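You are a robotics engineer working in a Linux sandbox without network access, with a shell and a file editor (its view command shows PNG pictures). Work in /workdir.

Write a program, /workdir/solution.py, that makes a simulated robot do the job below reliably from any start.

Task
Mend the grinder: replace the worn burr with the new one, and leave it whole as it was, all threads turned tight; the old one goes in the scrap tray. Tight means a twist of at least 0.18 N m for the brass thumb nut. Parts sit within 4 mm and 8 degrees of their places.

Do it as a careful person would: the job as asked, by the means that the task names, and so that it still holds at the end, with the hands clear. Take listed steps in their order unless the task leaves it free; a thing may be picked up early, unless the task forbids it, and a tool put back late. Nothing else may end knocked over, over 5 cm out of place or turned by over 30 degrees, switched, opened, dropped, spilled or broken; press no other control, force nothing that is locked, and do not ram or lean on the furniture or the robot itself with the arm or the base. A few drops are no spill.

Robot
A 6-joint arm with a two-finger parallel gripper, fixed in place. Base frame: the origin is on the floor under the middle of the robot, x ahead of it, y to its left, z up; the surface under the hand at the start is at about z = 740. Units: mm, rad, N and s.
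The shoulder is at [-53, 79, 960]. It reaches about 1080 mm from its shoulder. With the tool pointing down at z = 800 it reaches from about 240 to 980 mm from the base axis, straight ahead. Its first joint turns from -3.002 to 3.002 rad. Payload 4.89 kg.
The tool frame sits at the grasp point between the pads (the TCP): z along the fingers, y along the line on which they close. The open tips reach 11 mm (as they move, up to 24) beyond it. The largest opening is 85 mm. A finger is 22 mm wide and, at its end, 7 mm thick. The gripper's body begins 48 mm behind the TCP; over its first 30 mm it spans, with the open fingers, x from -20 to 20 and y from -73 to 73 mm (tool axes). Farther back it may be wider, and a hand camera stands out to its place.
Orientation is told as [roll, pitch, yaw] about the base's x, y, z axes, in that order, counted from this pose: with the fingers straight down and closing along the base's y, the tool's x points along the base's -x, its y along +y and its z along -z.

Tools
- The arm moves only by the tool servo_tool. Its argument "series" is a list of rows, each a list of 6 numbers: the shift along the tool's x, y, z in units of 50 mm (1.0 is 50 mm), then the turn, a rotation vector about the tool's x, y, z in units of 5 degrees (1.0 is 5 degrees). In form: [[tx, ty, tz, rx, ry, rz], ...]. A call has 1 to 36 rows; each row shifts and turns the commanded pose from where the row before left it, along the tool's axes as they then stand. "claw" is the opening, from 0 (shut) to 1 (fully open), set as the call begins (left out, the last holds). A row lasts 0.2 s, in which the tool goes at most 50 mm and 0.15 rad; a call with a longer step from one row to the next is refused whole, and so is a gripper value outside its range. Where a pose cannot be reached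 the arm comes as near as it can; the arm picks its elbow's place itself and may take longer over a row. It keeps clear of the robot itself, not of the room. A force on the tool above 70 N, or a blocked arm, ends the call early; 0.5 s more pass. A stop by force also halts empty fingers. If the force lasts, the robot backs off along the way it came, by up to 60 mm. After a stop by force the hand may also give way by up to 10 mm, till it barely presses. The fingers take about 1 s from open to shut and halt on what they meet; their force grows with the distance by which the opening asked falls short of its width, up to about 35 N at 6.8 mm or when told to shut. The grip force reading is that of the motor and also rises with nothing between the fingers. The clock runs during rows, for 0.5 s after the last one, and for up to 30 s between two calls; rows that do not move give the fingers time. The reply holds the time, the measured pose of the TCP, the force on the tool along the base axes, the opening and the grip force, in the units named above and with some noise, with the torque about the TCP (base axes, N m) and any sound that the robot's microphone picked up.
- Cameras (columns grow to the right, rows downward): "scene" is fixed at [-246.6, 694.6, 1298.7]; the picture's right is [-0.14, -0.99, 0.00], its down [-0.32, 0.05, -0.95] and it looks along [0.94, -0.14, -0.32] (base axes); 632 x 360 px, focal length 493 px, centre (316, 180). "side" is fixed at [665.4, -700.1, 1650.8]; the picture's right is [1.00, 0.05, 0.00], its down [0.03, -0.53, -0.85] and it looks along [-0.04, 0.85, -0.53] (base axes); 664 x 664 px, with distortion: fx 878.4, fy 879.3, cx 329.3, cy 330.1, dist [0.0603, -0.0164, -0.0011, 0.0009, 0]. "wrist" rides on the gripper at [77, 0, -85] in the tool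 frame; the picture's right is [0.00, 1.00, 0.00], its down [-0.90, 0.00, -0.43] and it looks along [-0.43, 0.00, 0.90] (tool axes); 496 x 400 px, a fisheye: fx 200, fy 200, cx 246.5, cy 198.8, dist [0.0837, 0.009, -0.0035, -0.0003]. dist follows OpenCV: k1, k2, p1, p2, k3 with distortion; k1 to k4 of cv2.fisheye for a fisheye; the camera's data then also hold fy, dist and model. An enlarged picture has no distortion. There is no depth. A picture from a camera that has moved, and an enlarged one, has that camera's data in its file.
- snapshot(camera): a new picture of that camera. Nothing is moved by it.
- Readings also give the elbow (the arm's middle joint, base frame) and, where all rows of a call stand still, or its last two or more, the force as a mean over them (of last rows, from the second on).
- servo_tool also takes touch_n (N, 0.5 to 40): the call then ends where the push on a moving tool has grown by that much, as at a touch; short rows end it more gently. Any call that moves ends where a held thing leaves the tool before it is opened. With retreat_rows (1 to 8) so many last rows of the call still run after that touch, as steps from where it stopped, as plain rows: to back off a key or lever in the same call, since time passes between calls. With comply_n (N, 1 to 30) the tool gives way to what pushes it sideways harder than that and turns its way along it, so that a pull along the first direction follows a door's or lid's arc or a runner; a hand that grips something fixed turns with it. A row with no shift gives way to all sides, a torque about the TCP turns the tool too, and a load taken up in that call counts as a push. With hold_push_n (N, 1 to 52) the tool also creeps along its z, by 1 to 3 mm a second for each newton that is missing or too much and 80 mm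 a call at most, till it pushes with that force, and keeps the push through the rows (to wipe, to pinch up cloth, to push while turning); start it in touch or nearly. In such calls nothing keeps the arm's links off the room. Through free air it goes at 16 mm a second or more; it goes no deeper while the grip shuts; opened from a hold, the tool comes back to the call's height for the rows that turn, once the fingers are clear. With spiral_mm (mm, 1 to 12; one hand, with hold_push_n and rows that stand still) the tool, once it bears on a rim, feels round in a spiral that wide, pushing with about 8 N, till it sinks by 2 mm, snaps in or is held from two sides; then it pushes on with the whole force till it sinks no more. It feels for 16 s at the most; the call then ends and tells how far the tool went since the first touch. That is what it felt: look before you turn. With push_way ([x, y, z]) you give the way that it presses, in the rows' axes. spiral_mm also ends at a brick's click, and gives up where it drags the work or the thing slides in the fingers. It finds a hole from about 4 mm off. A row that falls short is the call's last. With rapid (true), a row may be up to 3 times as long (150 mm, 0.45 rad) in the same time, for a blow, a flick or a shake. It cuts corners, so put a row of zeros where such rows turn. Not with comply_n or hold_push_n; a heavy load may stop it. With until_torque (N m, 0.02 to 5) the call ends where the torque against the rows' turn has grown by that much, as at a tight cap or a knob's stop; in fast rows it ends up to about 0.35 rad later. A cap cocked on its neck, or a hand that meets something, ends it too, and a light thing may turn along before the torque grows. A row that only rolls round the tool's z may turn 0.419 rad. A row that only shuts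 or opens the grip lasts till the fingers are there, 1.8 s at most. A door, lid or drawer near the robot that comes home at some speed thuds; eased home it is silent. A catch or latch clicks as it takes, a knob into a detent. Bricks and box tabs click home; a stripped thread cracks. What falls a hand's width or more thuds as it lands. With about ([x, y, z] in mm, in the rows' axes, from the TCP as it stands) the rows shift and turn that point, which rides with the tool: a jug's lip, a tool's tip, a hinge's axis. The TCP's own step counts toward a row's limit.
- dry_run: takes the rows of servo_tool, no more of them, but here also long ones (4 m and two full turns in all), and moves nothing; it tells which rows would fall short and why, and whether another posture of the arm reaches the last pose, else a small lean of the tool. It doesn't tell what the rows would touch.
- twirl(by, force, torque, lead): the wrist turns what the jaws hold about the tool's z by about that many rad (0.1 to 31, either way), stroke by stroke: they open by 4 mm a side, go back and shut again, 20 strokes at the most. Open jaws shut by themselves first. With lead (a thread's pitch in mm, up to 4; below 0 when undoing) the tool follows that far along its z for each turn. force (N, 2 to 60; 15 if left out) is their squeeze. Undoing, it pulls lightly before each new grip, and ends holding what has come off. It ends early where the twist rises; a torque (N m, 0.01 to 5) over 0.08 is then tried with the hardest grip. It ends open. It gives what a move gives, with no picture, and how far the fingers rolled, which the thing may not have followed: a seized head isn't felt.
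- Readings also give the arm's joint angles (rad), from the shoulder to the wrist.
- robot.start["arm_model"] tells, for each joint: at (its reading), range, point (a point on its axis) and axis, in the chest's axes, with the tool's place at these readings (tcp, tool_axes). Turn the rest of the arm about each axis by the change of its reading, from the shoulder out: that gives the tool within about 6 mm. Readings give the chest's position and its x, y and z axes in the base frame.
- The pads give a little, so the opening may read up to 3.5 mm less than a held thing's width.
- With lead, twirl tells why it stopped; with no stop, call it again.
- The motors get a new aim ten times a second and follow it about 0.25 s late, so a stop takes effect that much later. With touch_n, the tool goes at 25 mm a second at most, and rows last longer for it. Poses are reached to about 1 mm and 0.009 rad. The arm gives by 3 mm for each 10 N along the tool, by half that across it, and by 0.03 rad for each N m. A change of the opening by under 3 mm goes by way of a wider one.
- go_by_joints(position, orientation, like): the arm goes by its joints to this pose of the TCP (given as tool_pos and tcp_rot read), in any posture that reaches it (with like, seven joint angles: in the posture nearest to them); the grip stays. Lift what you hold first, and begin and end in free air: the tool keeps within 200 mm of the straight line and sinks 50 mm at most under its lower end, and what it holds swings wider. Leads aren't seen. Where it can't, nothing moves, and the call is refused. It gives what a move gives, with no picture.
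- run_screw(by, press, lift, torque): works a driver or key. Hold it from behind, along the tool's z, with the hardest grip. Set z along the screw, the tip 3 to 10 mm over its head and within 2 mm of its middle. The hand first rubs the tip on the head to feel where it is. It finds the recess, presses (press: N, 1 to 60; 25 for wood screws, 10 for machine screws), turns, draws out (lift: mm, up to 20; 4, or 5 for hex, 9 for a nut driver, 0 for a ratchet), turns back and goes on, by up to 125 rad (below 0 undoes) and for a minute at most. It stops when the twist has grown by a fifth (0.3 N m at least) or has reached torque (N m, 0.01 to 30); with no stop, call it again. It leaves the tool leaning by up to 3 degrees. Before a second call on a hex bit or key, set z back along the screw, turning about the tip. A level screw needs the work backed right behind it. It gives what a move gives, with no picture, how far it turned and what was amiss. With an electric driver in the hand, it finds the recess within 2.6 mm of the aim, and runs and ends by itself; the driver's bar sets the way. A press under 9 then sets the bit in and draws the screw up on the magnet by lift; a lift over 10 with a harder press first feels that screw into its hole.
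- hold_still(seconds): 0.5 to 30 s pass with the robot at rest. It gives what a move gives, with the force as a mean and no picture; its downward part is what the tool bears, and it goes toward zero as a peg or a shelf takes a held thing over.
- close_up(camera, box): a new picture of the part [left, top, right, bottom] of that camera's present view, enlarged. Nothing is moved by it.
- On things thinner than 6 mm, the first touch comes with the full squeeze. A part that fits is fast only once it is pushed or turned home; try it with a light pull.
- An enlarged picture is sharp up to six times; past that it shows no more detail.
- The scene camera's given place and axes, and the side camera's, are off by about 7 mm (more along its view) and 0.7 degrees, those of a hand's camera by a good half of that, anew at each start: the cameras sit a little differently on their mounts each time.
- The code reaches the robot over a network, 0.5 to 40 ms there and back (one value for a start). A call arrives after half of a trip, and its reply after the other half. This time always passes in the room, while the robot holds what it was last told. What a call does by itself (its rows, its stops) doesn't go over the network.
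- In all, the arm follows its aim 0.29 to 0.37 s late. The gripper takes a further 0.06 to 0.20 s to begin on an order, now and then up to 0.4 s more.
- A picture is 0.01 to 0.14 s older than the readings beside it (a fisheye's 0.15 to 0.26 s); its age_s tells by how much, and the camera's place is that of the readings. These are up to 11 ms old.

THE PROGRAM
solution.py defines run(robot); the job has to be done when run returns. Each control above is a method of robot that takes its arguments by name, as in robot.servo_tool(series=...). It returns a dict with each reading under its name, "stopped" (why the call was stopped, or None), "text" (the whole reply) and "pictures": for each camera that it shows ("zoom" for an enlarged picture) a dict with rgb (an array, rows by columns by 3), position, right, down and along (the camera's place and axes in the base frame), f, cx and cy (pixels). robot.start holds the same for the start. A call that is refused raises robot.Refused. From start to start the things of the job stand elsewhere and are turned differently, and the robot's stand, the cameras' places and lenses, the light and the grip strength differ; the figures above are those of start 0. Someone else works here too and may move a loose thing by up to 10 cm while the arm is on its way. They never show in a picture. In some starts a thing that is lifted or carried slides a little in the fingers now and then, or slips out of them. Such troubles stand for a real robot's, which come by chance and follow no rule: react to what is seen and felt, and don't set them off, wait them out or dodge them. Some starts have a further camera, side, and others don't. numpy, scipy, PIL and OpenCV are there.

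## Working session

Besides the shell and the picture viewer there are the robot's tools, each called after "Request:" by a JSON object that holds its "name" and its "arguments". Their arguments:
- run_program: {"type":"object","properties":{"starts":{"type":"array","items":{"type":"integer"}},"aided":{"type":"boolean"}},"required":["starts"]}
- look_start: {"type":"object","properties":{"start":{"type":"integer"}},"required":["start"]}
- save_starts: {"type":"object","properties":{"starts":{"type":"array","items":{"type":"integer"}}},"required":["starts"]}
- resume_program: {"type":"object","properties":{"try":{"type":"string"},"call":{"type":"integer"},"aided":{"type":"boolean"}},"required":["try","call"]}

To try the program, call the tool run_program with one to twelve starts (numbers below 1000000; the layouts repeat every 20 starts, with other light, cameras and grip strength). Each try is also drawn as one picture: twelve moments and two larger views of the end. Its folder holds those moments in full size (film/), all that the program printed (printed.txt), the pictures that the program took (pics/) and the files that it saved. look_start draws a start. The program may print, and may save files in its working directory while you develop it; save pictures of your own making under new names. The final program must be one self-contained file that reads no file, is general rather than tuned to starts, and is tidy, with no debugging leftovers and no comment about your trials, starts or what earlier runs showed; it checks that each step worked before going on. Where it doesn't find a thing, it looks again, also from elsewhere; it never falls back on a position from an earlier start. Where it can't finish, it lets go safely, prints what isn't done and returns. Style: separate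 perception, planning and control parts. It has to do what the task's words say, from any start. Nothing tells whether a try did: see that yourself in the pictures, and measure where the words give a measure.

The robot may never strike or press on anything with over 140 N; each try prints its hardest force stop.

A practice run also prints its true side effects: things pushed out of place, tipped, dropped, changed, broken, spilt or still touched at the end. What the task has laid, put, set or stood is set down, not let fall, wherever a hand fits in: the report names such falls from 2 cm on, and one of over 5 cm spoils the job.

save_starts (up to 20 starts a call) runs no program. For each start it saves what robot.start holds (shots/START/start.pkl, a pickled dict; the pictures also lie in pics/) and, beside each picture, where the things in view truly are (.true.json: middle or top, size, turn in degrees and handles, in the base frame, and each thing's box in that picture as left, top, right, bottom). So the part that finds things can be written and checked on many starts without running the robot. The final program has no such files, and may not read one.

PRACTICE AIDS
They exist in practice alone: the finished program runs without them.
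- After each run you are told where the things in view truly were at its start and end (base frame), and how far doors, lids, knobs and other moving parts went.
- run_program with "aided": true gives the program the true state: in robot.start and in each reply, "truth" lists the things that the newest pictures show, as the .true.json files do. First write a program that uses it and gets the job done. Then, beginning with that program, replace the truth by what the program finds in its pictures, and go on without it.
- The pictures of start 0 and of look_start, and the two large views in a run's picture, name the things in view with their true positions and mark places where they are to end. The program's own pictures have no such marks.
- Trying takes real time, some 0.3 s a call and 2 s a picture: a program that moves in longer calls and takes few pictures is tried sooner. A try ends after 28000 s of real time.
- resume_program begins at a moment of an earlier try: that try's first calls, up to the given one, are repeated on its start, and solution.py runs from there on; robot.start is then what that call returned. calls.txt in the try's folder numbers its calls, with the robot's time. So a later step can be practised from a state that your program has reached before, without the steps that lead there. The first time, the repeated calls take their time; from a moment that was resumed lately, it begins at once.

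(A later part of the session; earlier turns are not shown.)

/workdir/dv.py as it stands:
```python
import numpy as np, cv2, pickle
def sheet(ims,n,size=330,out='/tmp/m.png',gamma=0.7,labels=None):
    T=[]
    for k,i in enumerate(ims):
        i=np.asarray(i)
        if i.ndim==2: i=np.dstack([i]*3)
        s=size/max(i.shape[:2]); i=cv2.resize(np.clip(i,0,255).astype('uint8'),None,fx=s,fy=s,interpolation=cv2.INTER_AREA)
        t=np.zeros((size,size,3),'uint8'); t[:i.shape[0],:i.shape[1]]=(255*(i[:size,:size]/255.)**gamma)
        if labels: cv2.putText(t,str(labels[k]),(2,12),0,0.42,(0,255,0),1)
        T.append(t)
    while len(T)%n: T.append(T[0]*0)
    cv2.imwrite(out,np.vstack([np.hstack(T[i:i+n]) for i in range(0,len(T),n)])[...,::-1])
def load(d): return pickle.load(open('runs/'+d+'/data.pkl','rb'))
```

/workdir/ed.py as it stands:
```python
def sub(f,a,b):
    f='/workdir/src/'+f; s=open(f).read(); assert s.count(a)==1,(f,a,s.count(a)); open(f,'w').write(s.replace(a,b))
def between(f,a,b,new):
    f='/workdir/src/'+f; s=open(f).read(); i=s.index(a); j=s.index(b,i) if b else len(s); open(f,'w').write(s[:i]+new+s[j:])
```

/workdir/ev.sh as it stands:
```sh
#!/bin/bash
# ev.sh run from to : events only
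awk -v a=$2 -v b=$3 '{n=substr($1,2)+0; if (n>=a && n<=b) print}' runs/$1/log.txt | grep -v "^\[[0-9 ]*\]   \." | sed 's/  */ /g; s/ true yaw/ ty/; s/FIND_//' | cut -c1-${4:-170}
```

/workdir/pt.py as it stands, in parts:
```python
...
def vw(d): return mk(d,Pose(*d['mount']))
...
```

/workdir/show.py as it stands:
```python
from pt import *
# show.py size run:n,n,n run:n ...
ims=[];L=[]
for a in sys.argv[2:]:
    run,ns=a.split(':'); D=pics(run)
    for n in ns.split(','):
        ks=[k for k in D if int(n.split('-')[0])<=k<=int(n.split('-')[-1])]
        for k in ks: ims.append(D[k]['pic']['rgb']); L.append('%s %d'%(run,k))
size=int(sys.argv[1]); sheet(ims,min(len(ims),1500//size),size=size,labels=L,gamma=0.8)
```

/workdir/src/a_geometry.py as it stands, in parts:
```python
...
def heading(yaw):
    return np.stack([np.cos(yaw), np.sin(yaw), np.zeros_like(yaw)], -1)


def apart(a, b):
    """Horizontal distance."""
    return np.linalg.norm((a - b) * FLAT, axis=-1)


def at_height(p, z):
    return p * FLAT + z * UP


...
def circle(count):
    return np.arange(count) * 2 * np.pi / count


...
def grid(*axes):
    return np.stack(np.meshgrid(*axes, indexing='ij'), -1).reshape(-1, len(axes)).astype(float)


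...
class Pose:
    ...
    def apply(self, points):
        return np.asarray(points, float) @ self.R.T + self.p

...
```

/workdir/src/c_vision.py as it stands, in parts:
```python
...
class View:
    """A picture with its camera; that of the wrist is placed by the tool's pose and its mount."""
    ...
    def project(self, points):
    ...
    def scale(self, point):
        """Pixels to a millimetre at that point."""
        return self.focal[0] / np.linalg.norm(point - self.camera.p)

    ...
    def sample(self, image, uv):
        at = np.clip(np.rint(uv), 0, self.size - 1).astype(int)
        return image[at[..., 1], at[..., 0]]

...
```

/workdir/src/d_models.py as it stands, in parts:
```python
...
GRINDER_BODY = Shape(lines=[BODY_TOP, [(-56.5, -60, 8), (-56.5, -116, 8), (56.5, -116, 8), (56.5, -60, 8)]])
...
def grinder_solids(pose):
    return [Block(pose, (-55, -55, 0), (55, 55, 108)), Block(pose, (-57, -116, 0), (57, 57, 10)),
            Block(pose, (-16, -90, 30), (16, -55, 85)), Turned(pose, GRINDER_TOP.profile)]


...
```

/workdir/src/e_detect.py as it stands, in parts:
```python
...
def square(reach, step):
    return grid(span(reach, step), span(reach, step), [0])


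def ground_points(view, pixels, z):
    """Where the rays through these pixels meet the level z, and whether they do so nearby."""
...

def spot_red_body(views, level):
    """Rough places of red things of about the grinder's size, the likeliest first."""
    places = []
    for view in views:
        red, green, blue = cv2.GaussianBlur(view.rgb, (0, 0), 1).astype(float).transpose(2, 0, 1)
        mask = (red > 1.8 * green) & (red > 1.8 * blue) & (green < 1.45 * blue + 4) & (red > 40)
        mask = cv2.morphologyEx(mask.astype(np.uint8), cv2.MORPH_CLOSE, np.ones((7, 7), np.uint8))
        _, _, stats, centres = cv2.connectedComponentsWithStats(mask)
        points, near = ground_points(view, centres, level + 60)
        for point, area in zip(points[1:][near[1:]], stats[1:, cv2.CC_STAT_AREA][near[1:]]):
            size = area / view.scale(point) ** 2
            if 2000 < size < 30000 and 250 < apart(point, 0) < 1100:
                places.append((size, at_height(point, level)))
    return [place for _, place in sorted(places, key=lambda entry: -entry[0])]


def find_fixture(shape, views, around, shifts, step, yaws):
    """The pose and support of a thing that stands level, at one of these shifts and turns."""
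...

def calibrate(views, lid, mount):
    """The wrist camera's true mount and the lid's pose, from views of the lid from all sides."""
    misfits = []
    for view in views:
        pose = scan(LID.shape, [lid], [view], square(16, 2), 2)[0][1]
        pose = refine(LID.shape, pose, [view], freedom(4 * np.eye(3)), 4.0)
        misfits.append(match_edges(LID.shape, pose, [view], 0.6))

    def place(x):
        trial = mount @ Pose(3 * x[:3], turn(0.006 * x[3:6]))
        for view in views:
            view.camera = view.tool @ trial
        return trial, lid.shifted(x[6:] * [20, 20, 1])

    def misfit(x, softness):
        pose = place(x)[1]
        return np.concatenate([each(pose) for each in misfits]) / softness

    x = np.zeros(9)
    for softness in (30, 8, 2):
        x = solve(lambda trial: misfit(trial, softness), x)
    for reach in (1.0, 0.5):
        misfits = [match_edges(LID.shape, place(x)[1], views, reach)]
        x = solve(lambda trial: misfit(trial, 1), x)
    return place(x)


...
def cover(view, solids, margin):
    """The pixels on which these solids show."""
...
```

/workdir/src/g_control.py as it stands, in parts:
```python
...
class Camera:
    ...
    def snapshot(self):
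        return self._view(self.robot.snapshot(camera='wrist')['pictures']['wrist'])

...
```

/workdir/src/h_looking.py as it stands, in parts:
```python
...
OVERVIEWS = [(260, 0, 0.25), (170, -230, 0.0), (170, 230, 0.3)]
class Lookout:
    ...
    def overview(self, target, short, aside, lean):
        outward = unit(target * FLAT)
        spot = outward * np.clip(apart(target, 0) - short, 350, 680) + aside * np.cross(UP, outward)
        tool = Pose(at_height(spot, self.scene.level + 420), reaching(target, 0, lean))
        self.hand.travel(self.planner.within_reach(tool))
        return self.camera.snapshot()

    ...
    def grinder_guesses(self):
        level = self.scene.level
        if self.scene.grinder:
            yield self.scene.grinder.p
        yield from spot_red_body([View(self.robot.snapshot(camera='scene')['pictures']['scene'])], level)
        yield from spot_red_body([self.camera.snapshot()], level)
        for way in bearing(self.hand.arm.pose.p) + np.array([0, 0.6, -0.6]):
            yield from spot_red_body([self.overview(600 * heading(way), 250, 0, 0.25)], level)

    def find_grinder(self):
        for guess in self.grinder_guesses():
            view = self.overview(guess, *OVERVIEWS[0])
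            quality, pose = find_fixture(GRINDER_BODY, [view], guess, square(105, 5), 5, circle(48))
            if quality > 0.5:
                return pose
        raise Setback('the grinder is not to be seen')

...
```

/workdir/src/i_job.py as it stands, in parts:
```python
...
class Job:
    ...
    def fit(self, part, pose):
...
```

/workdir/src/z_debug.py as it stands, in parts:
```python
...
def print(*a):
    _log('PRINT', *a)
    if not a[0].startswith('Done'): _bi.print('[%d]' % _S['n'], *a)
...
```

```bash
cd /workdir && ./ev.sh 026_start5 228 345 170; echo; ./ev.sh 026_start8 130 175 170; ./ev.sh 026_start8 270 345 170; echo; ./ev.sh 026_start105 160 215 170; echo;  ./ev.sh 026_start7 0 50 170; grep -h cpu runs/026_*/log.txt | sed 's/.*cpu/cpu/' | sort -k2 -n | tail -5
```

```text
[228 682] PART thumb nut v2 q 0.94 [305.71 680.07 739.77] yaw 15.0 tilt 0.0 ERR [-0.29 0.07 0.27] ty 21.0 tilt 0 (@228)
[228 682] PICKUP thumb nut top ('[305.71 680.07 767.48] yaw -30.0 tilt 180.0', 27, 'choice', 0)
[234 701] PRINT Trying again: the part slipped out of the fingers.
[244 725] ANYHOW thumb nut v4 at [ 0. 0. 144.] reach 62 q 0.00 GNone None 
[246 746] STRANGE_SPOTS [array([270., 676.]), array([319., 605.])]
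[254 765] ANYHOW thumb nut v4 at [105. 15. 16.] reach 20 q 0.89 G[100. 15. 8.] [265.29 675.95 740.11] yaw 0.1 tilt 0.0 ERR [ 0.29 -0.06 0.61] ty 23.0 tilt 0 (@254)
[258 783] PART auger v2 q 0.84 [165.77 659.76 878.77] yaw -0.4 tilt 0.0 ERR [-0.23 -0.24 -0.23] ty 0.0 tilt 0 (@258)
[262 790] PART thumb nut v2 q 0.92 [265.44 676.08 739.77] yaw -33.2 tilt 0.0 ERR [0.44 0.08 0.27] ty 23.0 tilt 0 (@262)
[262 790] PICKUP thumb nut top None
[262 790] PICKUP thumb nut top None
[262 790] PICKUP thumb nut any ('[268.16 675.93 768.21] yaw -3.2 tilt 170.0', 27.5, 'choice', 0)
[270 826] IN_HAND thumb nut q 0.92 slid [-0.72 -0.06 -0.79] tipped 0.0 spin 0.0 ERR [ 0.14 -0.55 0.45] ty -8.0 tilt 1 (@270)
[271 829] BRING thumb nut height 767.3
[278 844] PART thumb nut v2 q 0.89 [305.34 680.37 739.77] yaw -59.9 tilt 0.0 ERR [-0.66 0.37 0.27] ty -8.0 tilt 0 (@278)
[278 844] PICKUP thumb nut top ('[305.34 680.37 767.48] yaw -29.9 tilt 180.0', 27, 'choice', 0)
[284 861] PRINT Trying again: the part slipped out of the fingers.
[294 889] ANYHOW thumb nut v4 at [140. 18. 16.] reach 20 q 0.89 G[138. 13. 8.] [302.9 673.99 740.03] yaw 0.4 tilt 0.4 ERR [-0.16 -0.02 0.53] ty -11.0 tilt 0 (@294)
[298 907] PART auger v2 q 0.69 [165.97 659.66 878.77] yaw -0.4 tilt 0.0 ERR [-0.03 -0.34 -0.23] ty 0.0 tilt 0 (@298)
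[298 907] MOVE_GRINDER [165.97 659.66 739.77] yaw 0.3 tilt 0.0
[302 915] PART thumb nut v2 q 0.92 [302.91 673.83 739.77] yaw -60.5 tilt 0.0 ERR [-0.09 -0.17 0.27] ty -11.0 tilt 0 (@302)
[302 915] PICKUP thumb nut top ('[302.91 673.83 767.48] yaw -30.5 tilt 180.0', 27, 'choice', 0)
[309 938] IN_HAND thumb nut q 0.90 slid [ 0.25 -0.03 -0.68] tipped 0.0 spin 0.0 ERR [ 0.27 -0.01 0.27] ty -82.0 tilt 0 (@309)
[310 942] BRING thumb nut height 917.8
[321 972] PART thumb nut v2 q 0.90 [165.1 659.61 897.79] yaw 88.0 tilt 2.1 ERR [ 0.2 -0.12 0.28] ty 22.0 tilt 0 (@321)
[321 972] PICKUP thumb nut top ('[165.1 659.61 925.49] yaw -107.0 tilt 180.0', 27, 'choice', 0)
[335 1135] PART thumb nut v2 q 0.82 [165.18 660.37 890.77] yaw 8.7 tilt 0.0 ERR [0.18 0.37 0.27] ty -100.0 tilt 0 (@335)
[335 1135] MOVE_GRINDER [165.18 660.37 739.77] yaw 0.3 tilt 0.0
[335 1135] PRINT Done: fit the thumb nut.
[339 1142] PART ring carrier v2 q 0.85 [165.22 419.29 739.77] yaw -14.6 tilt 0.0 ERR [0.22 0.29 0.27] ty -15.0 tilt 0 (@339)
[339 1142] PICKUP ring carrier top ('[165.22 419.29 786.58] yaw -119.6 tilt 180.0', 44, 'choice', 0)

[133 521] PART thumb nut v2 q 0.90 [653.76 350.11 899.32] yaw -37.4 tilt 2.8 ERR [0.08 0.27 0.81] ty -96.0 tilt 0 (@133)
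[133 521] PICKUP thumb nut top ('[653.76 350.11 927.02] yaw -157.3 tilt 180.0', 27, 'choice', 0)
[139 536] PRINT Trying again: the part slipped out of the fingers.
[149 560] ANYHOW thumb nut v4 at [ 0. 0. 144.] reach 62 q 0.65 G[ 30. 8. 128.] [684.53 332.78 861.61] yaw 1.1 tilt 33.3 ERR [-0.22 0.47 -0.12] ty -51.0 tilt 30 (@149)
[158 599] ANYHOW thumb nut v4 at [ 30. 8. 128.] reach 9 q 0.86 G[ 30. 7. 129.] [684.08 332.84 862.02] yaw 3.2 tilt 31.1 ERR [-0.46 0.4 0.44] ty -51.0 tilt 30 (@158)
[158 599] PICKUP thumb nut top None
[158 599] PICKUP thumb nut any ('[674.66 336.99 891.47] yaw 156.2 tilt 168.9', 27.5, 'choice', 0)
[165 645] IN_HAND thumb nut q 0.93 slid [-0.54 0.24 0.22] tipped 0.0 spin 0.0 ERR [0.05 0.61 0.06] ty -23.0 tilt 1 (@165)
[166 648] BRING thumb nut height 770.8
[173 657] PART thumb nut v2 q 0.92 [773.6 269.38 739.87] yaw 26.6 tilt 0.0 ERR [0.6 0.38 0.37] ty -23.0 tilt 0 (@173)
[173 657] PRINT Done: take off the thumb nut.
[272 862] PART thumb nut v2 q 0.92 [772.83 269.36 741.26] yaw 26.6 tilt 1.8 ERR [0.06 0.43 1.76] ty -23.0 tilt 0 (@272)
[272 862] PICKUP thumb nut top ('[773.06 269.43 767.58] yaw -78.4 tilt 180.0', 27, 'choice', 0)
[278 880] PRINT Trying again: the part slipped out of the fingers.
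[288 908] ANYHOW thumb nut v4 at [126. 24. 16.] reach 20 q 0.00 GNone None 
[290 923] STRANGE_SPOTS [array([743., 197.]), array([707., 249.])]
[298 945] ANYHOW thumb nut v4 at [171. -48. 16.] reach 20 q 0.00 GNone None 
[307 978] ANYHOW thumb nut v4 at [109. -36. 16.] reach 20 q 0.84 G[109. -36. 8.] [706.75 248.6 740.78] yaw 0.6 tilt 0.4 ERR [-0.29 -0.39 1.28] ty -5.0 tilt 0 (@307)
[311 995] PART auger v2 q 0.69 [654.25 351.1 878.87] yaw -45.8 tilt 0.0 ERR [ 0.25 0.1 -0.13] ty -46.0 tilt 0 (@311)
[311 995] MOVE_GRINDER [654.25 351.1 739.87] yaw -44.1 tilt 0.0
[315 1003] PART thumb nut v2 q 0.92 [706.92 248.32 739.87] yaw 17.2 tilt 0.0 ERR [-0.08 -0.68 0.37] ty -5.0 tilt 0 (@315)
[315 1003] PICKUP thumb nut top None
[315 1003] PICKUP thumb nut top None
[315 1003] PICKUP thumb nut any ('[707.03 245.6 768.31] yaw -87.8 tilt 170.0', 27.5, 'choice', 0)
[322 1037] IN_HAND thumb nut q 0.95 slid [-0.93 0.3 0.47] tipped 0.0 spin 0.0 ERR [0.21 0.21 0.07] ty -37.0 tilt 0 (@322)
[323 1039] BRING thumb nut height 768.6
[330 1050] PART thumb nut v2 q 0.90 [775.44 270.39 739.87] yaw -14.9 tilt 0.0 ERR [0.44 0.39 0.37] ty -37.0 tilt 0 (@330)
[330 1050] PICKUP thumb nut top ('[775.44 270.39 767.58] yaw -74.9 tilt 180.0', 27, 'choice', 0)
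[337 1070] IN_HAND thumb nut q 0.93 slid [0.55 0.3 0.02] tipped 0.0 spin 0.0 ERR [-0.29 -0.28 0.48] ty -127.0 tilt 0 (@337)
[338 1074] BRING thumb nut height 918.6

[162 561] PART worn burr v2 q 0.69 [165.06 660.18 854.73] yaw -0.4 tilt 0.0 ERR [ 0.06 0.18 -0.27] ty 0.0 tilt 0 (@162)
[162 561] PICKUP worn burr top ('[165.06 660.18 879.72] yaw -105.4 tilt 180.0', 35, 'choice', 0)
[169 582] PRINT Trying again: the part slipped out of the fingers.
[172 587] STRANGE_SPOTS [array([320., 740.]), array([349., 596.])]
[180 606] ANYHOW worn burr v4 at [155. 82. 19.] reach 21 q 0.90 G[148. 86. 13.] [313.48 744.68 740.37] yaw 0.0 tilt 0.1 ERR [-0.54 -0.32 0.37] ty -86.0 tilt 0 (@180)
[182 622] FIXTURE TRAY q 0.52 [467.51 715.44 739.73] yaw -0.4 tilt 0.0
[182 622] PICKUP worn burr top ('[313.46 744.68 764.72] yaw -29.1 tilt 180.0', 35, 'choice', 0)
[189 647] FIXTURE TRAY q 0.56 [467.68 716.32 739.73] yaw -0.5 tilt 0.0
[191 652] IN_HAND worn burr q 0.85 slid [-0.67 0.1 -1.31] tipped 0.0 spin 0.0 ERR [-0.56 -0.29 0.43] ty -177.0 tilt 0 (@191)
[192 656] BRING worn burr height 767.4
[199 665] PART worn burr v2 q 0.76 [468.14 715.81 743.73] yaw -105.2 tilt 0.0 ERR [ 0.14 -0.19 -0.27] ty -177.0 tilt 0 (@199)
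[201 668] FIXTURE TRAY q 0.78 [464.32 720.19 739.73] yaw 178.8 tilt 0.0
[205 677] FIXTURE GRINDER_TOP q 0.67 [165.29 660.06 739.73] yaw -0.2 tilt 0.0
[205 677] PRINT Done: put the worn burr in the scrap tray.
[209 684] PART new burr v2 q 0.83 [-12.97 497.47 741.71] yaw -0.0 tilt 0.4 ERR [ 0.05 -0.61 1.71] ty 72.0 tilt 0 (@209)
[213 690] FIXTURE GRINDER_TOP q 0.57 [165.02 660.17 739.73] yaw -0.2 tilt 0.0

[3 3] FIXTURE GRINDER_BODY q 0.67 [549.02 451.75 740. ] yaw 136.5 tilt 0.0
[17 31] CALIBRATE mount [ 84. 2.03 -87.27] lid [537.32 458.71 957.47] q 0.09 ERR [-81.68 -68.29 -0.53] ty -45.0 tilt 0 (@17)
[17 31] PRINT Trying again: the lid does not show clearly enough to calibrate the camera.
[19 38] FIXTURE GRINDER_BODY q 0.75 [621.28 532.54 740. ] yaw -43.7 tilt 0.0
[31 66] CALIBRATE mount [ 86.64 -1.93 -92.82] lid [618.59 526.82 958.75] q 0.90 ERR [-0.41 -0.18 0.75] ty -45.0 tilt 0 (@31)
[31 66] MOVE_GRINDER [618.59 526.82 740.75] yaw -43.7 tilt 0.0
[37 79] FIXTURE TRAY q 0.91 [871.7 355.68 740.75] yaw -45.1 tilt 0.0
[37 79] FIXTURE CARD q 0.68 [558.92 826.14 740.75] yaw -51.6 tilt 0.0
[39 106] STRANGE_SPOTS [array([282., 522.])]
[47 125] ANYHOW new burr v4 at [-240. -236. 19.] reach 21 q 0.78 G[-243. -244. 12.] [274.43 518.08 740.77] yaw -0.1 tilt 0.1 ERR [0.44 0.11 0.77] ty 108.0 tilt 0 (@47)
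[47 125] PRINT Done: look the table over.
cpu 23.6
cpu 24.1
cpu 25.6
cpu 25.7
cpu 26.1
```

```bash
cd /workdir && python3 show.py 300 026_start7:1-17
```

```text
(no output)
```

View /tmp/m.png

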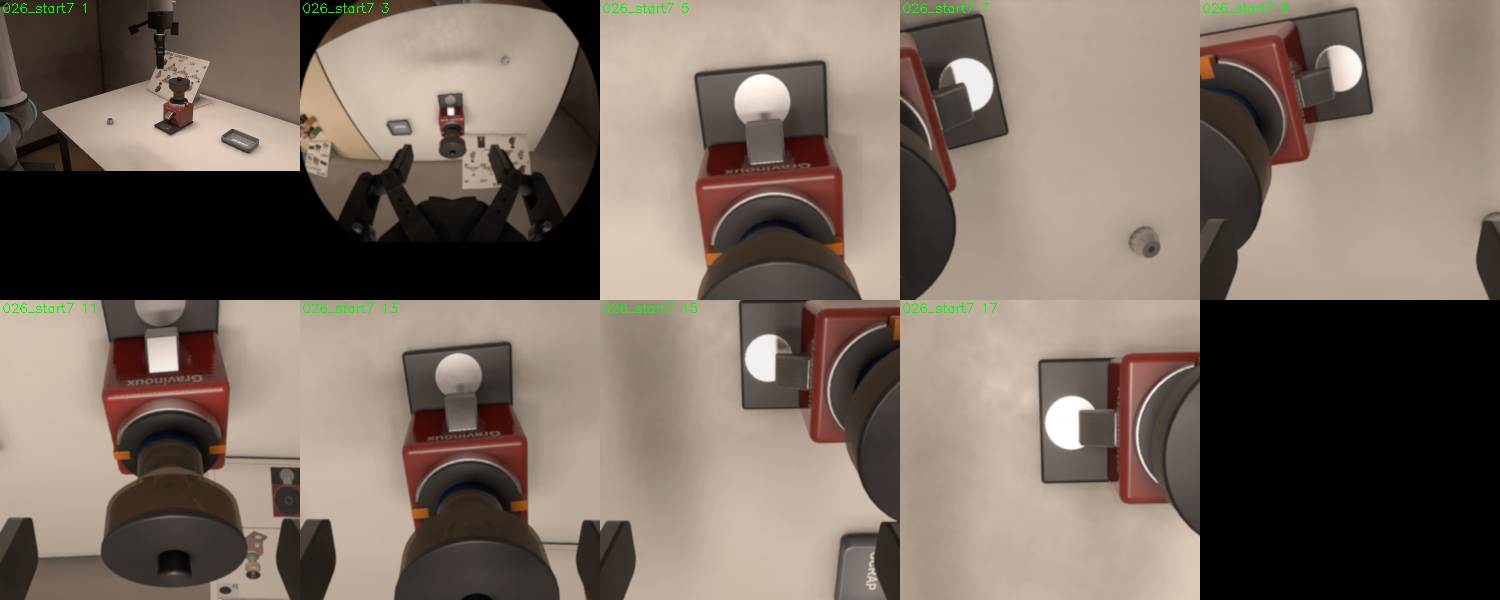

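```bash
cd /workdir && cat pt.py | head -50 && python3 - <<'E'
from ed import *
sub('e_detect.py', '''def spot_red_body(views, level):
    """Rough places of red things of about the grinder's size, the likeliest first."""
    places = []
    for view in views:
        red, green, blue = cv2.GaussianBlur(view.rgb, (0, 0), 1).astype(float).transpose(2, 0, 1)
        mask = (red > 1.8 * green) & (red > 1.8 * blue) & (green < 1.45 * blue + 4) & (red > 40)
        mask = cv2.morphologyEx(mask.astype(np.uint8), cv2.MORPH_CLOSE, np.ones((7, 7), np.uint8))
        _, _, stats, centres = cv2.connectedComponentsWithStats(mask)
        points, near = ground_points(view, centres, level + 60)
        for point, area in zip(points[1:][near[1:]], stats[1:, cv2.CC_STAT_AREA][near[1:]]):
            size = area / view.scale(point) ** 2
            if 2000 < size < 30000 and 250 < apart(point, 0) < 1100:
                places.append((size, at_height(point, level)))
    return [place for _, place in sorted(places, key=lambda entry: -entry[0])]
''', '''def red_pixels(view):
    red, green, blue = cv2.GaussianBlur(view.rgb, (0, 0), 1).astype(float).transpose(2, 0, 1)
    mask = (red > 1.8 * green) & (red > 1.8 * blue) & (green < 1.45 * blue + 4) & (red > 40)
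    return cv2.morphologyEx(mask.astype(np.uint8), cv2.MORPH_CLOSE, np.ones((7, 7), np.uint8))


def spot_red_body(view, level):
    """Rough places of red things of about the grinder's size, the likeliest first."""
    _, _, stats, centres = cv2.connectedComponentsWithStats(red_pixels(view))
    points, near = ground_points(view, centres, level + 60)
    places = []
    for point, area in zip(points[1:][near[1:]], stats[1:, cv2.CC_STAT_AREA][near[1:]]):
        size = area / view.scale(point) ** 2
        if 2000 < size < 30000 and 250 < apart(point, 0) < 1100:
            places.append((size, at_height(point, level)))
    return [place for _, place in sorted(places, key=lambda entry: -entry[0])]
''')
sub('e_detect.py', '''def calibrate(views, lid, mount):''', '''def find_body(view, guess):
    """The support and pose of the grinder's body, which its colour tells from the square base before it."""
    red, corners = red_pixels(view), grid([-46, 46], [-46, 46], [106])
    fits = [find_fixture(GRINDER_BODY, [view], guess, square(105, 5), 5, yaws) for yaws in circle(48).reshape(4, -1)]
    return max(fits, key=lambda fit: fit[0] + 0.4 * view.sample(red, view.project(fit[1].apply(corners))).mean())


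def calibrate(views, lid, mount):''')
sub('h_looking.py', "spot_red_body([View(self.robot.snapshot(camera='scene')['pictures']['scene'])], level)", "spot_red_body(View(self.robot.snapshot(camera='scene')['pictures']['scene']), level)")
sub('h_looking.py', "spot_red_body([self.camera.snapshot()], level)", "spot_red_body(self.camera.snapshot(), level)")
sub('h_looking.py', "spot_red_body([self.overview(600 * heading(way), 250, 0, 0.25)], level)", "spot_red_body(self.overview(600 * heading(way), 250, 0, 0.25), level)")
sub('h_looking.py', """            view = self.overview(guess, *OVERVIEWS[0])
            quality, pose = find_fixture(GRINDER_BODY, [view], guess, square(105, 5), 5, circle(48))
""", """            quality, pose = find_body(self.overview(guess, *OVERVIEWS[0]), guess)
""")
E
```

```text
import pickle,sys,time,glob
for f in sorted(glob.glob('/workdir/src/[a-y]_*.py')): exec(compile(open(f).read(),f,'exec'))
from dv import *
np.set_printoptions(precision=2,suppress=True,linewidth=200)
def draw(view,shape,pose,col=(0,255,0),im=None):
    im=view.rgb.copy() if im is None else im
    p,t=shape.edges(pose,view)
    for u in view.project(pose.apply(p)):
        if np.abs(u).max()<5000: cv2.circle(im,tuple(np.rint(u*16).astype(int)),16,col,-1,cv2.LINE_AA,4)
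    return im
def tr(d,n): return [t for t in d['truth'] if t['name']==n][0]
a_=np.radians(25.5); NOM=Pose((76.8,0,-84.4),np.array([[0,1,0],[-np.cos(a_),0,-np.sin(a_)],[-np.sin(a_),0,np.cos(a_)]]).T)
def mk(d,mount=NOM):
    T=Pose(d['p'],d['R']); return View(d['pic'],T,mount,hand_blocks(T,d['w']))
PARTS={p.name:p for p in [*COVERS,WORN_BURR,NEW_BURR]}
def pics(run):
    D=load(run); out={}
    for d in D:
        d['pic']['rgb']=cv2.imdecode(np.frombuffer(d['pic']['rgb'],np.uint8),1); out[d['n']]=d
    return out
def vw(d): return mk(d,Pose(*d['mount']))
def sc(d):
    s=d['scene']; S=Scene(); S.level=s['level']
    for k in('grinder','tray','card'): setattr(S,k,s[k] and Pose(*s[k]))
    S.poses={PARTS[k]:Pose(*v) for k,v in s['poses'].items()}
    S.table=type('T',(),dict(warmth=s['warmth'],to_edge=staticmethod(lambda p:np.full(p.shape[:-1],100))))
    return S
```

```bash
cd /workdir && cat > t25.py <<'E'
from pt import *
import os
for run in sorted(os.listdir('runs')):
    if not run[:3] in('022','023','024','025','026'): continue
    try: D=load(run)
    except Exception as e: continue
    D=[d for d in D if d['n']<=3]
    for d in D: d['pic']['rgb']=cv2.imdecode(np.frombuffer(d['pic']['rgb'],np.uint8),1)
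    g=spot_red_body(View(D[0]['pic']),740)
    d=D[1]; v=vw(d)
    t=[x for x in (d['truth'] or []) if x['name']=='grinder lid']
    red=red_pixels(v); corners=grid([-46,46],[-46,46],[106])
    fits=[find_fixture(GRINDER_BODY,[v],g[0],square(105,5),5,y) for y in circle(48).reshape(4,-1)]
    c=np.array(t[0]['centre'])
    print(run,'guess off %.0f'%apart(g[0],c),[('%.2f'%q,float(v.sample(red,v.project(p.apply(corners))).mean()),round(apart(p.p,c))) for q,p in fits])
E
python3 t25.py
```

```text
022_start0 guess off 21 [('0.49', 0.75, 1), ('0.60', 0.25, 108), ('0.54', 0.75, 1), ('0.79', 0.75, 0)]
022_start11 guess off 40 [('0.50', 0.75, 1), ('0.60', 0.25, 108), ('0.53', 0.75, 1), ('0.80', 0.75, 2)]
022_start13 guess off 48 [('0.54', 0.5, 3), ('0.54', 0.25, 76), ('0.56', 0.75, 3), ('0.83', 0.75, 2)]
022_start14 guess off 23 [('0.49', 0.25, 92), ('0.50', 0.5, 96), ('0.75', 0.5, 2), ('0.75', 0.5, 2)]
022_start15 guess off 25 [('0.56', 0.75, 5), ('0.54', 0.25, 106), ('0.56', 0.75, 5), ('0.86', 0.75, 4)]
022_start18 guess off 35 [('0.54', 0.5, 76), ('0.54', 0.25, 112), ('0.84', 0.75, 3), ('0.84', 0.75, 3)]
022_start2 guess off 15 [('0.48', 0.5, 4), ('0.54', 0.25, 64), ('0.78', 0.5, 5), ('0.78', 0.5, 5)]
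022_start3 guess off 40 [('0.49', 0.5, 12), ('0.62', 0.0, 123), ('0.50', 0.5, 12), ('0.77', 0.5, 12)]
022_start4 guess off 15 [('0.46', 0.25, 106), ('0.63', 0.25, 107), ('0.50', 0.25, 106), ('0.81', 0.75, 3)]
022_start6 guess off 36 [('0.54', 0.5, 5), ('0.63', 0.5, 5), ('0.58', 0.5, 4), ('0.85', 0.5, 4)]
022_start8 guess off 13 [('0.41', 0.25, 107), ('0.56', 0.25, 98), ('0.42', 0.25, 103), ('0.79', 0.5, 6)]
022_start9 guess off 43 [('0.44', 0.25, 109), ('0.65', 0.25, 109), ('0.54', 1.0, 2), ('0.84', 1.0, 1)]
023_start0 guess off 21 [('0.44', 0.25, 108), ('0.58', 0.25, 110), ('0.51', 0.25, 108), ('0.80', 0.5, 1)]
023_start11 guess off 40 [('0.49', 0.75, 2), ('0.60', 0.25, 108), ('0.52', 0.75, 2), ('0.78', 0.5, 2)]
023_start13 guess off 48 [('0.53', 0.75, 3), ('0.57', 0.25, 76), ('0.54', 0.75, 3), ('0.82', 0.75, 2)]
023_start14 guess off 23 [('0.44', 0.25, 61), ('0.49', 0.5, 97), ('0.75', 0.5, 2), ('0.75', 0.5, 2)]
023_start15 guess off 25 [('0.57', 0.75, 5), ('0.54', 0.25, 104), ('0.56', 0.75, 5), ('0.85', 0.75, 5)]
023_start18 guess off 35 [('0.54', 0.25, 112), ('0.54', 0.25, 112), ('0.84', 0.5, 3), ('0.84', 0.5, 3)]
023_start2 guess off 15 [('0.48', 0.5, 5), ('0.53', 0.5, 82), ('0.78', 0.5, 5), ('0.78', 0.5, 5)]
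023_start3 guess off 40 [('0.48', 0.5, 12), ('0.60', 0.0, 123), ('0.49', 0.5, 13), ('0.76', 0.5, 12)]
023_start4 guess off 15 [('0.51', 0.5, 5), ('0.61', 0.25, 107), ('0.52', 0.5, 5), ('0.81', 0.75, 4)]
023_start6 guess off 36 [('0.55', 0.5, 4), ('0.63', 0.5, 4), ('0.59', 0.5, 4), ('0.86', 0.5, 4)]
023_start8 guess off 13 [('0.51', 0.75, 6), ('0.55', 0.25, 104), ('0.44', 0.25, 103), ('0.80', 0.75, 6)]
023_start9 guess off 43 [('0.52', 1.0, 2), ('0.65', 0.25, 109), ('0.55', 1.0, 2), ('0.83', 1.0, 1)]
024_start100 guess off 49 [('0.48', 0.5, 5), ('0.59', 0.5, 101), ('0.54', 0.5, 5), ('0.80', 0.5, 5)]
024_start101 guess off 28 [('0.54', 0.75, 4), ('0.64', 0.25, 111), ('0.54', 0.75, 4), ('0.84', 1.0, 4)]
024_start102 guess off 26 [('0.55', 0.5, 7), ('0.70', 0.25, 101), ('0.87', 0.5, 6), ('0.87', 0.5, 6)]
024_start103 guess off 41 [('0.49', 0.5, 7), ('0.68', 0.0, 114), ('0.50', 0.75, 7), ('0.78', 0.5, 7)]
024_start104 guess off 9 [('0.53', 0.5, 2), ('0.53', 0.25, 106), ('0.55', 0.5, 1), ('0.83', 0.75, 3)]
024_start105 guess off 40 [('0.67', 0.5, 4), ('0.37', 0.5, 99), ('0.53', 0.5, 88), ('0.67', 0.5, 4)]
024_start106 guess off 25 [('0.46', 0.25, 115), ('0.67', 0.25, 116), ('0.48', 0.25, 115), ('0.81', 0.75, 9)]
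024_start107 guess off 29 [('0.49', 0.75, 4), ('0.65', 0.25, 109), ('0.51', 0.75, 4), ('0.81', 0.75, 4)]
024_start108 guess off 56 [('0.46', 0.5, 5), ('0.56', 0.25, 102), ('0.46', 0.5, 5), ('0.74', 0.5, 4)]
024_start109 guess off 36 [('0.46', 0.25, 108), ('0.60', 0.25, 105), ('0.46', 0.25, 108), ('0.75', 0.5, 5)]
024_start110 guess off 38 [('0.56', 0.75, 2), ('0.61', 0.25, 109), ('0.58', 0.5, 2), ('0.88', 0.75, 2)]
024_start111 guess off 19 [('0.49', 0.5, 10), ('0.66', 0.25, 101), ('0.51', 0.5, 10), ('0.79', 0.5, 10)]
025_start112 guess off 24 [('0.55', 0.75, 2), ('0.60', 0.25, 113), ('0.57', 0.75, 2), ('0.88', 0.75, 3)]
025_start113 guess off 8 [('0.48', 0.25, 112), ('0.56', 0.25, 111), ('0.44', 0.25, 112), ('0.79', 0.75, 2)]
026_start1 guess off 15 [('0.48', 0.25, 115), ('0.62', 0.25, 115), ('0.49', 0.5, 8), ('0.78', 0.75, 12)]
026_start10 guess off 63 [('0.48', 0.5, 6), ('0.55', 0.5, 5), ('0.50', 0.5, 4), ('0.79', 0.75, 8)]
026_start105 guess off 40 [('0.65', 0.5, 4), ('0.39', 0.25, 99), ('0.55', 0.5, 88), ('0.65', 0.5, 4)]
026_start16 guess off 52 [('0.56', 0.5, 6), ('0.52', 0.0, 117), ('0.57', 0.5, 5), ('0.84', 0.5, 5)]
026_start5 guess off 41 [('0.78', 0.5, 3), ('0.47', 0.5, 3), ('0.50', 0.5, 96), ('0.78', 0.5, 3)]
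026_start7 guess off 11 [('0.43', 0.25, 103), ('0.67', 0.25, 103), ('0.40', 0.25, 104), ('0.62', 0.5, 8)]
026_start8 guess off 13 [('0.44', 0.25, 103), ('0.57', 0.25, 99), ('0.52', 0.5, 6), ('0.83', 0.5, 5)]
```

```bash
cd /workdir && python3 - <<'E'
from ed import *
between('e_detect.py','def find_body','def calibrate','''def find_body(view, guess):
    """The support and pose of the grinder's body, which its colour tells from the square base before it."""
    fits = [find_fixture(GRINDER_BODY, [view], guess, square(105, 5), 5, yaws) for yaws in circle(48).reshape(4, -1)]
    reds = [red_pixels(view)[cover(view, grinder_solids(pose)[:1], 2)].sum() for _, pose in fits]
    return max((fit for fit, red in zip(fits, reds) if red >= 0.8 * max(reds)), key=lambda fit: fit[0])


''')
s=open('t25.py').read()
s=s.replace("float(v.sample(red,v.project(p.apply(corners))).mean())","int(red[cover(v,grinder_solids(p)[:1],2)].sum())").replace("'022','023','024','025','026'","'024','026'")
open('t25.py','w').write(s)
E
python3 t25.py
```

```text
024_start100 guess off 49 [('0.48', 839, 5), ('0.59', 697, 101), ('0.54', 839, 5), ('0.80', 839, 5)]
024_start101 guess off 28 [('0.54', 815, 4), ('0.64', 547, 111), ('0.54', 815, 4), ('0.84', 815, 4)]
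024_start102 guess off 26 [('0.55', 690, 7), ('0.70', 528, 101), ('0.87', 690, 6), ('0.87', 690, 6)]
024_start103 guess off 41 [('0.49', 794, 7), ('0.68', 500, 114), ('0.50', 794, 7), ('0.78', 794, 7)]
024_start104 guess off 9 [('0.53', 755, 2), ('0.53', 558, 106), ('0.55', 755, 1), ('0.83', 755, 3)]
024_start105 guess off 40 [('0.67', 790, 4), ('0.37', 613, 99), ('0.53', 705, 88), ('0.67', 790, 4)]
024_start106 guess off 25 [('0.46', 597, 115), ('0.67', 582, 116), ('0.48', 597, 115), ('0.81', 916, 9)]
024_start107 guess off 29 [('0.49', 714, 4), ('0.65', 466, 109), ('0.51', 714, 4), ('0.81', 714, 4)]
024_start108 guess off 56 [('0.46', 767, 5), ('0.56', 622, 102), ('0.46', 767, 5), ('0.74', 767, 4)]
024_start109 guess off 36 [('0.46', 649, 108), ('0.60', 671, 105), ('0.46', 650, 108), ('0.75', 925, 5)]
024_start110 guess off 38 [('0.56', 752, 2), ('0.61', 501, 109), ('0.58', 752, 2), ('0.88', 752, 2)]
024_start111 guess off 19 [('0.49', 765, 10), ('0.66', 538, 101), ('0.51', 765, 10), ('0.79', 765, 10)]
026_start1 guess off 15 [('0.48', 589, 115), ('0.62', 587, 115), ('0.49', 827, 8), ('0.78', 827, 12)]
026_start10 guess off 63 [('0.48', 879, 6), ('0.55', 879, 5), ('0.50', 879, 4), ('0.79', 879, 8)]
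026_start105 guess off 40 [('0.65', 804, 4), ('0.39', 592, 99), ('0.55', 707, 88), ('0.65', 804, 4)]
026_start16 guess off 52 [('0.56', 599, 6), ('0.52', 387, 117), ('0.57', 599, 5), ('0.84', 599, 5)]
026_start5 guess off 41 [('0.78', 897, 3), ('0.47', 897, 3), ('0.50', 764, 96), ('0.78', 897, 3)]
026_start7 guess off 11 [('0.43', 502, 103), ('0.67', 506, 103), ('0.40', 497, 104), ('0.62', 757, 8)]
026_start8 guess off 13 [('0.44', 500, 103), ('0.57', 552, 99), ('0.52', 767, 6), ('0.83', 767, 5)]
```

```bash
cd /workdir && sed -i 's/red >= 0.8 \* max(reds)/red >= 0.94 * max(reds)/' src/e_detect.py && echo "_D.update(far=0.35, p=0.45, most=5, only=['thumb nut','auger','new burr','worn burr'])" > exp.py && ./build.sh src/z_debug.py src/z_drop.py exp.py
```

```text
2011 solution.py
```

Request:
{"name": "run_program", "arguments": {"starts": [120,121,122,123,124,125,126,127], "aided": true}}

```text
start 120: the program ran to its end; ended at 1731 s after 534 calls; force stops 0; side effects: none; picture: runs/027_start120/film.png
truly, at the start (base frame, mm): new burr middle [573.0, 485.0, 752.0], turned -158.0 degrees; ring carrier middle [689.0, 456.0, 874.0], turned -45.0 degrees; hopper gasket middle [689.0, 456.0, 874.0], turned -45.0 degrees; grinder hopper middle [689.0, 456.0, 922.0], turned -45.0 degrees; grinder lid middle [689.0, 456.0, 972.0], turned -45.0 degrees; scrap tray top [944.0, 287.0, 744.0], turned -45.0 degrees
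truly, at the end (base frame, mm): new burr middle [690.0, 457.0, 867.0], turned -145.0 degrees; bean auger middle [308.0, 879.0, 746.0], turned -73.0 degrees; ring carrier middle [550.0, 656.0, 757.0], turned -45.0 degrees; hopper gasket middle [550.0, 656.0, 757.0], turned -45.0 degrees; grinder hopper middle [529.0, 276.0, 782.0], turned -61.0 degrees; grinder lid middle [730.0, 236.0, 754.0], turned -76.0 degrees; brass thumb nut middle [450.0, 416.0, 747.0], turned 127.0 degrees; worn burr middle [919.0, 284.0, 756.0], turned -35.0 degrees; scrap tray top [944.0, 287.0, 744.0], turned -45.0 degrees
[129] Trying again: dropped by the harness.
[190] Trying again: dropped by the harness.
[222] Trying again: dropped by the harness.
[284] Trying again: dropped by the harness.
[342] Trying again: the part slipped out of the fingers.
[377] Trying again: dropped by the harness.
[452] Trying again: the fingers missed the auger.
[477] Trying again: the fingers missed the auger.
[493] Trying again: the fingers missed the auger.
[504] Trying again: the fingers missed the auger.
[532] Trying again: the fingers missed the auger.
[532] Stopped: 12 attempts have failed. Not done: fit the auger; fit the thumb nut; fit the ring carrier; fit the hopper; fit the lid.

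start 121: the program ran to its end; ended at 1627 s after 493 calls; force stops 0; side effects: none; picture: runs/027_start121/film.png
truly, at the start (base frame, mm): new burr middle [403.0, 489.0, 752.0], turned -35.0 degrees; ring carrier middle [583.0, 421.0, 874.0], turned -45.0 degrees; hopper gasket middle [583.0, 421.0, 874.0], turned -45.0 degrees; grinder hopper middle [583.0, 421.0, 922.0], turned -45.0 degrees; grinder lid middle [583.0, 421.0, 972.0], turned -45.0 degrees; scrap tray top [838.0, 251.0, 744.0], turned -45.0 degrees
truly, at the end (base frame, mm): new burr middle [583.0, 421.0, 867.0], turned -42.0 degrees; ring carrier middle [583.0, 421.0, 874.0], turned -45.0 degrees; hopper gasket middle [584.0, 421.0, 874.0], turned -44.0 degrees; grinder hopper middle [584.0, 421.0, 922.0], turned -46.0 degrees; grinder lid middle [584.0, 421.0, 972.0], turned -45.0 degrees; worn burr middle [834.0, 250.0, 756.0], turned -10.0 degrees; scrap tray top [838.0, 251.0, 744.0], turned -45.0 degrees; coffee grinder middle [562.0, 400.0, 821.0], turned -45.0 degrees
[131] Trying again: dropped by the harness.
[168] Trying again: dropped by the harness.
[251] Trying again: dropped by the harness.
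[280] Trying again: dropped by the harness.
[344] Trying again: dropped by the harness.

start 122: the program ran to its end; ended at 1325 s after 393 calls; force stops 0; side effects: none; picture: runs/027_start122/film.png
truly, at the start (base frame, mm): new burr middle [770.0, 105.0, 752.0], turned 81.0 degrees; ring carrier middle [660.0, -15.0, 874.0], turned -90.0 degrees; hopper gasket middle [660.0, -15.0, 874.0], turned -90.0 degrees; grinder hopper middle [660.0, -15.0, 922.0], turned -90.0 degrees; grinder lid middle [660.0, -15.0, 972.0], turned -90.0 degrees; scrap tray top [720.0, -315.0, 744.0], turned -90.0 degrees
truly, at the end (base frame, mm): new burr middle [661.0, -15.0, 867.0], turned 65.0 degrees; ring carrier middle [659.0, -15.0, 874.0], turned -89.0 degrees; hopper gasket middle [659.0, -15.0, 874.0], turned -89.0 degrees; grinder hopper middle [659.0, -16.0, 922.0], turned -84.0 degrees; grinder lid middle [660.0, -15.0, 972.0], turned -90.0 degrees; worn burr middle [716.0, -318.0, 756.0], turned -102.0 degrees; scrap tray top [720.0, -315.0, 744.0], turned -90.0 degrees; coffee grinder middle [631.0, -15.0, 821.0], turned -90.0 degrees
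[143] Trying again: dropped by the harness.
[189] Trying again: dropped by the harness.

start 123: the program ran to its end; ended at 936 s after 288 calls; force stops 0; side effects: none; picture: runs/027_start123/film.png
truly, at the start (base frame, mm): new burr middle [594.0, 451.0, 752.0], turned 86.0 degrees; ring carrier middle [654.0, 350.0, 874.0], turned -45.0 degrees; hopper gasket middle [654.0, 350.0, 874.0], turned -45.0 degrees; grinder hopper middle [654.0, 350.0, 922.0], turned -45.0 degrees; grinder lid middle [654.0, 350.0, 972.0], turned -45.0 degrees; scrap tray top [909.0, 180.0, 744.0], turned -45.0 degrees
truly, at the end (base frame, mm): new burr middle [594.0, 451.0, 752.0], turned 86.0 degrees; bean auger middle [654.0, 350.0, 885.0], turned -46.0 degrees; ring carrier middle [494.0, 190.0, 757.0], turned -60.0 degrees; hopper gasket middle [494.0, 190.0, 757.0], turned -60.0 degrees; grinder hopper middle [713.0, 147.0, 782.0], turned -62.0 degrees; grinder lid middle [434.0, 370.0, 754.0], turned -31.0 degrees; brass thumb nut middle [774.0, 269.0, 753.0], turned 90.0 degrees; worn burr middle [653.0, 350.0, 867.0], turned -46.0 degrees; scrap tray top [909.0, 180.0, 744.0], turned -45.0 degrees
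[140] Trying again: dropped by the harness.
[166] Trying again: dropped by the harness.
[286] Stopped: 12 attempts have failed. Not done: take off the thumb nut; take off the auger; put the worn burr in the scrap tray; fit the new burr; fit the auger; fit the thumb nut; fit the ring carrier; fit the hopper; fit the lid.

start 124: the program ran to its end; ended at 1928 s after 608 calls; force stops 0; side effects: none; picture: runs/027_start124/film.png
truly, at the start (base frame, mm): new burr middle [471.0, 385.0, 752.0], turned -171.0 degrees; ring carrier middle [654.0, 421.0, 874.0], turned -45.0 degrees; hopper gasket middle [654.0, 421.0, 874.0], turned -45.0 degrees; grinder hopper middle [654.0, 421.0, 922.0], turned -45.0 degrees; grinder lid middle [654.0, 421.0, 972.0], turned -45.0 degrees; scrap tray top [909.0, 251.0, 744.0], turned -45.0 degrees
truly, at the end (base frame, mm): new burr middle [655.0, 421.0, 867.0], turned -121.0 degrees; ring carrier middle [654.0, 421.0, 874.0], turned -45.0 degrees; hopper gasket middle [654.0, 421.0, 874.0], turned -44.0 degrees; grinder hopper middle [654.0, 420.0, 922.0], turned -45.0 degrees; grinder lid middle [653.0, 421.0, 972.0], turned -45.0 degrees; worn burr middle [907.0, 249.0, 756.0], turned -67.0 degrees; scrap tray top [909.0, 251.0, 744.0], turned -45.0 degrees
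[190] Trying again: dropped by the harness.
[289] Trying again: dropped by the harness.
[338] Trying again: dropped by the harness.
[367] Trying again: dropped by the harness.
[462] Trying again: dropped by the harness.

start 125: the program ran to its end; ended at 1379 s after 459 calls; force stops 0; side effects: none; picture: runs/027_start125/film.png
truly, at the start (base frame, mm): new burr middle [-13.0, 498.0, 752.0], turned 72.0 degrees; ring carrier middle [165.0, 660.0, 874.0], turned 0.0 degrees; hopper gasket middle [165.0, 660.0, 874.0], turned 0.0 degrees; grinder hopper middle [165.0, 660.0, 922.0], turned 0.0 degrees; grinder lid middle [165.0, 660.0, 972.0], turned 0.0 degrees; scrap tray top [465.0, 720.0, 744.0], turned 0.0 degrees
truly, at the end (base frame, mm): new burr middle [165.0, 660.0, 867.0], turned 74.0 degrees; ring carrier middle [165.0, 660.0, 874.0], turned 0.0 degrees; hopper gasket middle [165.0, 660.0, 874.0], turned 0.0 degrees; grinder hopper middle [165.0, 660.0, 922.0], turned -1.0 degrees; grinder lid middle [165.0, 660.0, 972.0], turned 0.0 degrees; worn burr middle [464.0, 717.0, 756.0], turned -15.0 degrees; scrap tray top [465.0, 720.0, 744.0], turned 0.0 degrees; coffee grinder middle [165.0, 630.0, 821.0], turned 0.0 degrees
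[197] Trying again: dropped by the harness.
[221] Trying again: dropped by the harness.
[245] Trying again: dropped by the harness.
[287] Trying again: dropped by the harness.
[311] Trying again: dropped by the harness.

start 126: the program ran to its end; ended at 1606 s after 501 calls; force stops 0; side effects: none; picture: runs/027_start126/film.png
truly, at the start (base frame, mm): new burr middle [522.0, 527.0, 752.0], turned -90.0 degrees; ring carrier middle [619.0, 456.0, 874.0], turned -45.0 degrees; hopper gasket middle [619.0, 456.0, 874.0], turned -45.0 degrees; grinder hopper middle [619.0, 456.0, 922.0], turned -45.0 degrees; grinder lid middle [619.0, 456.0, 972.0], turned -45.0 degrees; scrap tray top [873.0, 287.0, 744.0], turned -45.0 degrees
truly, at the end (base frame, mm): new burr middle [618.0, 456.0, 867.0], turned -43.0 degrees; ring carrier middle [619.0, 456.0, 874.0], turned -46.0 degrees; hopper gasket middle [619.0, 456.0, 874.0], turned -46.0 degrees; grinder hopper middle [618.0, 456.0, 922.0], turned -46.0 degrees; grinder lid middle [618.0, 457.0, 972.0], turned -46.0 degrees; worn burr middle [870.0, 286.0, 756.0], turned -75.0 degrees; scrap tray top [874.0, 286.0, 744.0], turned -45.0 degrees
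[159] Trying again: dropped by the harness.
[263] Trying again: dropped by the harness.
[309] Trying again: dropped by the harness.
[390] Trying again: dropped by the harness.

start 127: the program ran to its end; ended at 1522 s after 474 calls; force stops 0; side effects: none; picture: runs/027_start127/film.png
truly, at the start (base frame, mm): new burr middle [275.0, 518.0, 752.0], turned 108.0 degrees; ring carrier middle [619.0, 527.0, 874.0], turned -45.0 degrees; hopper gasket middle [619.0, 527.0, 874.0], turned -45.0 degrees; grinder hopper middle [619.0, 527.0, 922.0], turned -45.0 degrees; grinder lid middle [619.0, 527.0, 972.0], turned -45.0 degrees; scrap tray top [873.0, 357.0, 744.0], turned -45.0 degrees
truly, at the end (base frame, mm): new burr middle [619.0, 527.0, 867.0], turned -41.0 degrees; ring carrier middle [620.0, 528.0, 874.0], turned -45.0 degrees; hopper gasket middle [620.0, 528.0, 874.0], turned -45.0 degrees; grinder hopper middle [620.0, 528.0, 922.0], turned -46.0 degrees; grinder lid middle [619.0, 527.0, 972.0], turned -45.0 degrees; worn burr middle [870.0, 355.0, 756.0], turned -73.0 degrees; scrap tray top [873.0, 357.0, 744.0], turned -45.0 degrees
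[217] Trying again: dropped by the harness.
[241] Trying again: dropped by the harness.
[286] Trying again: dropped by the harness.
[310] Trying again: dropped by the harness.
[336] Trying again: dropped by the harness.
```

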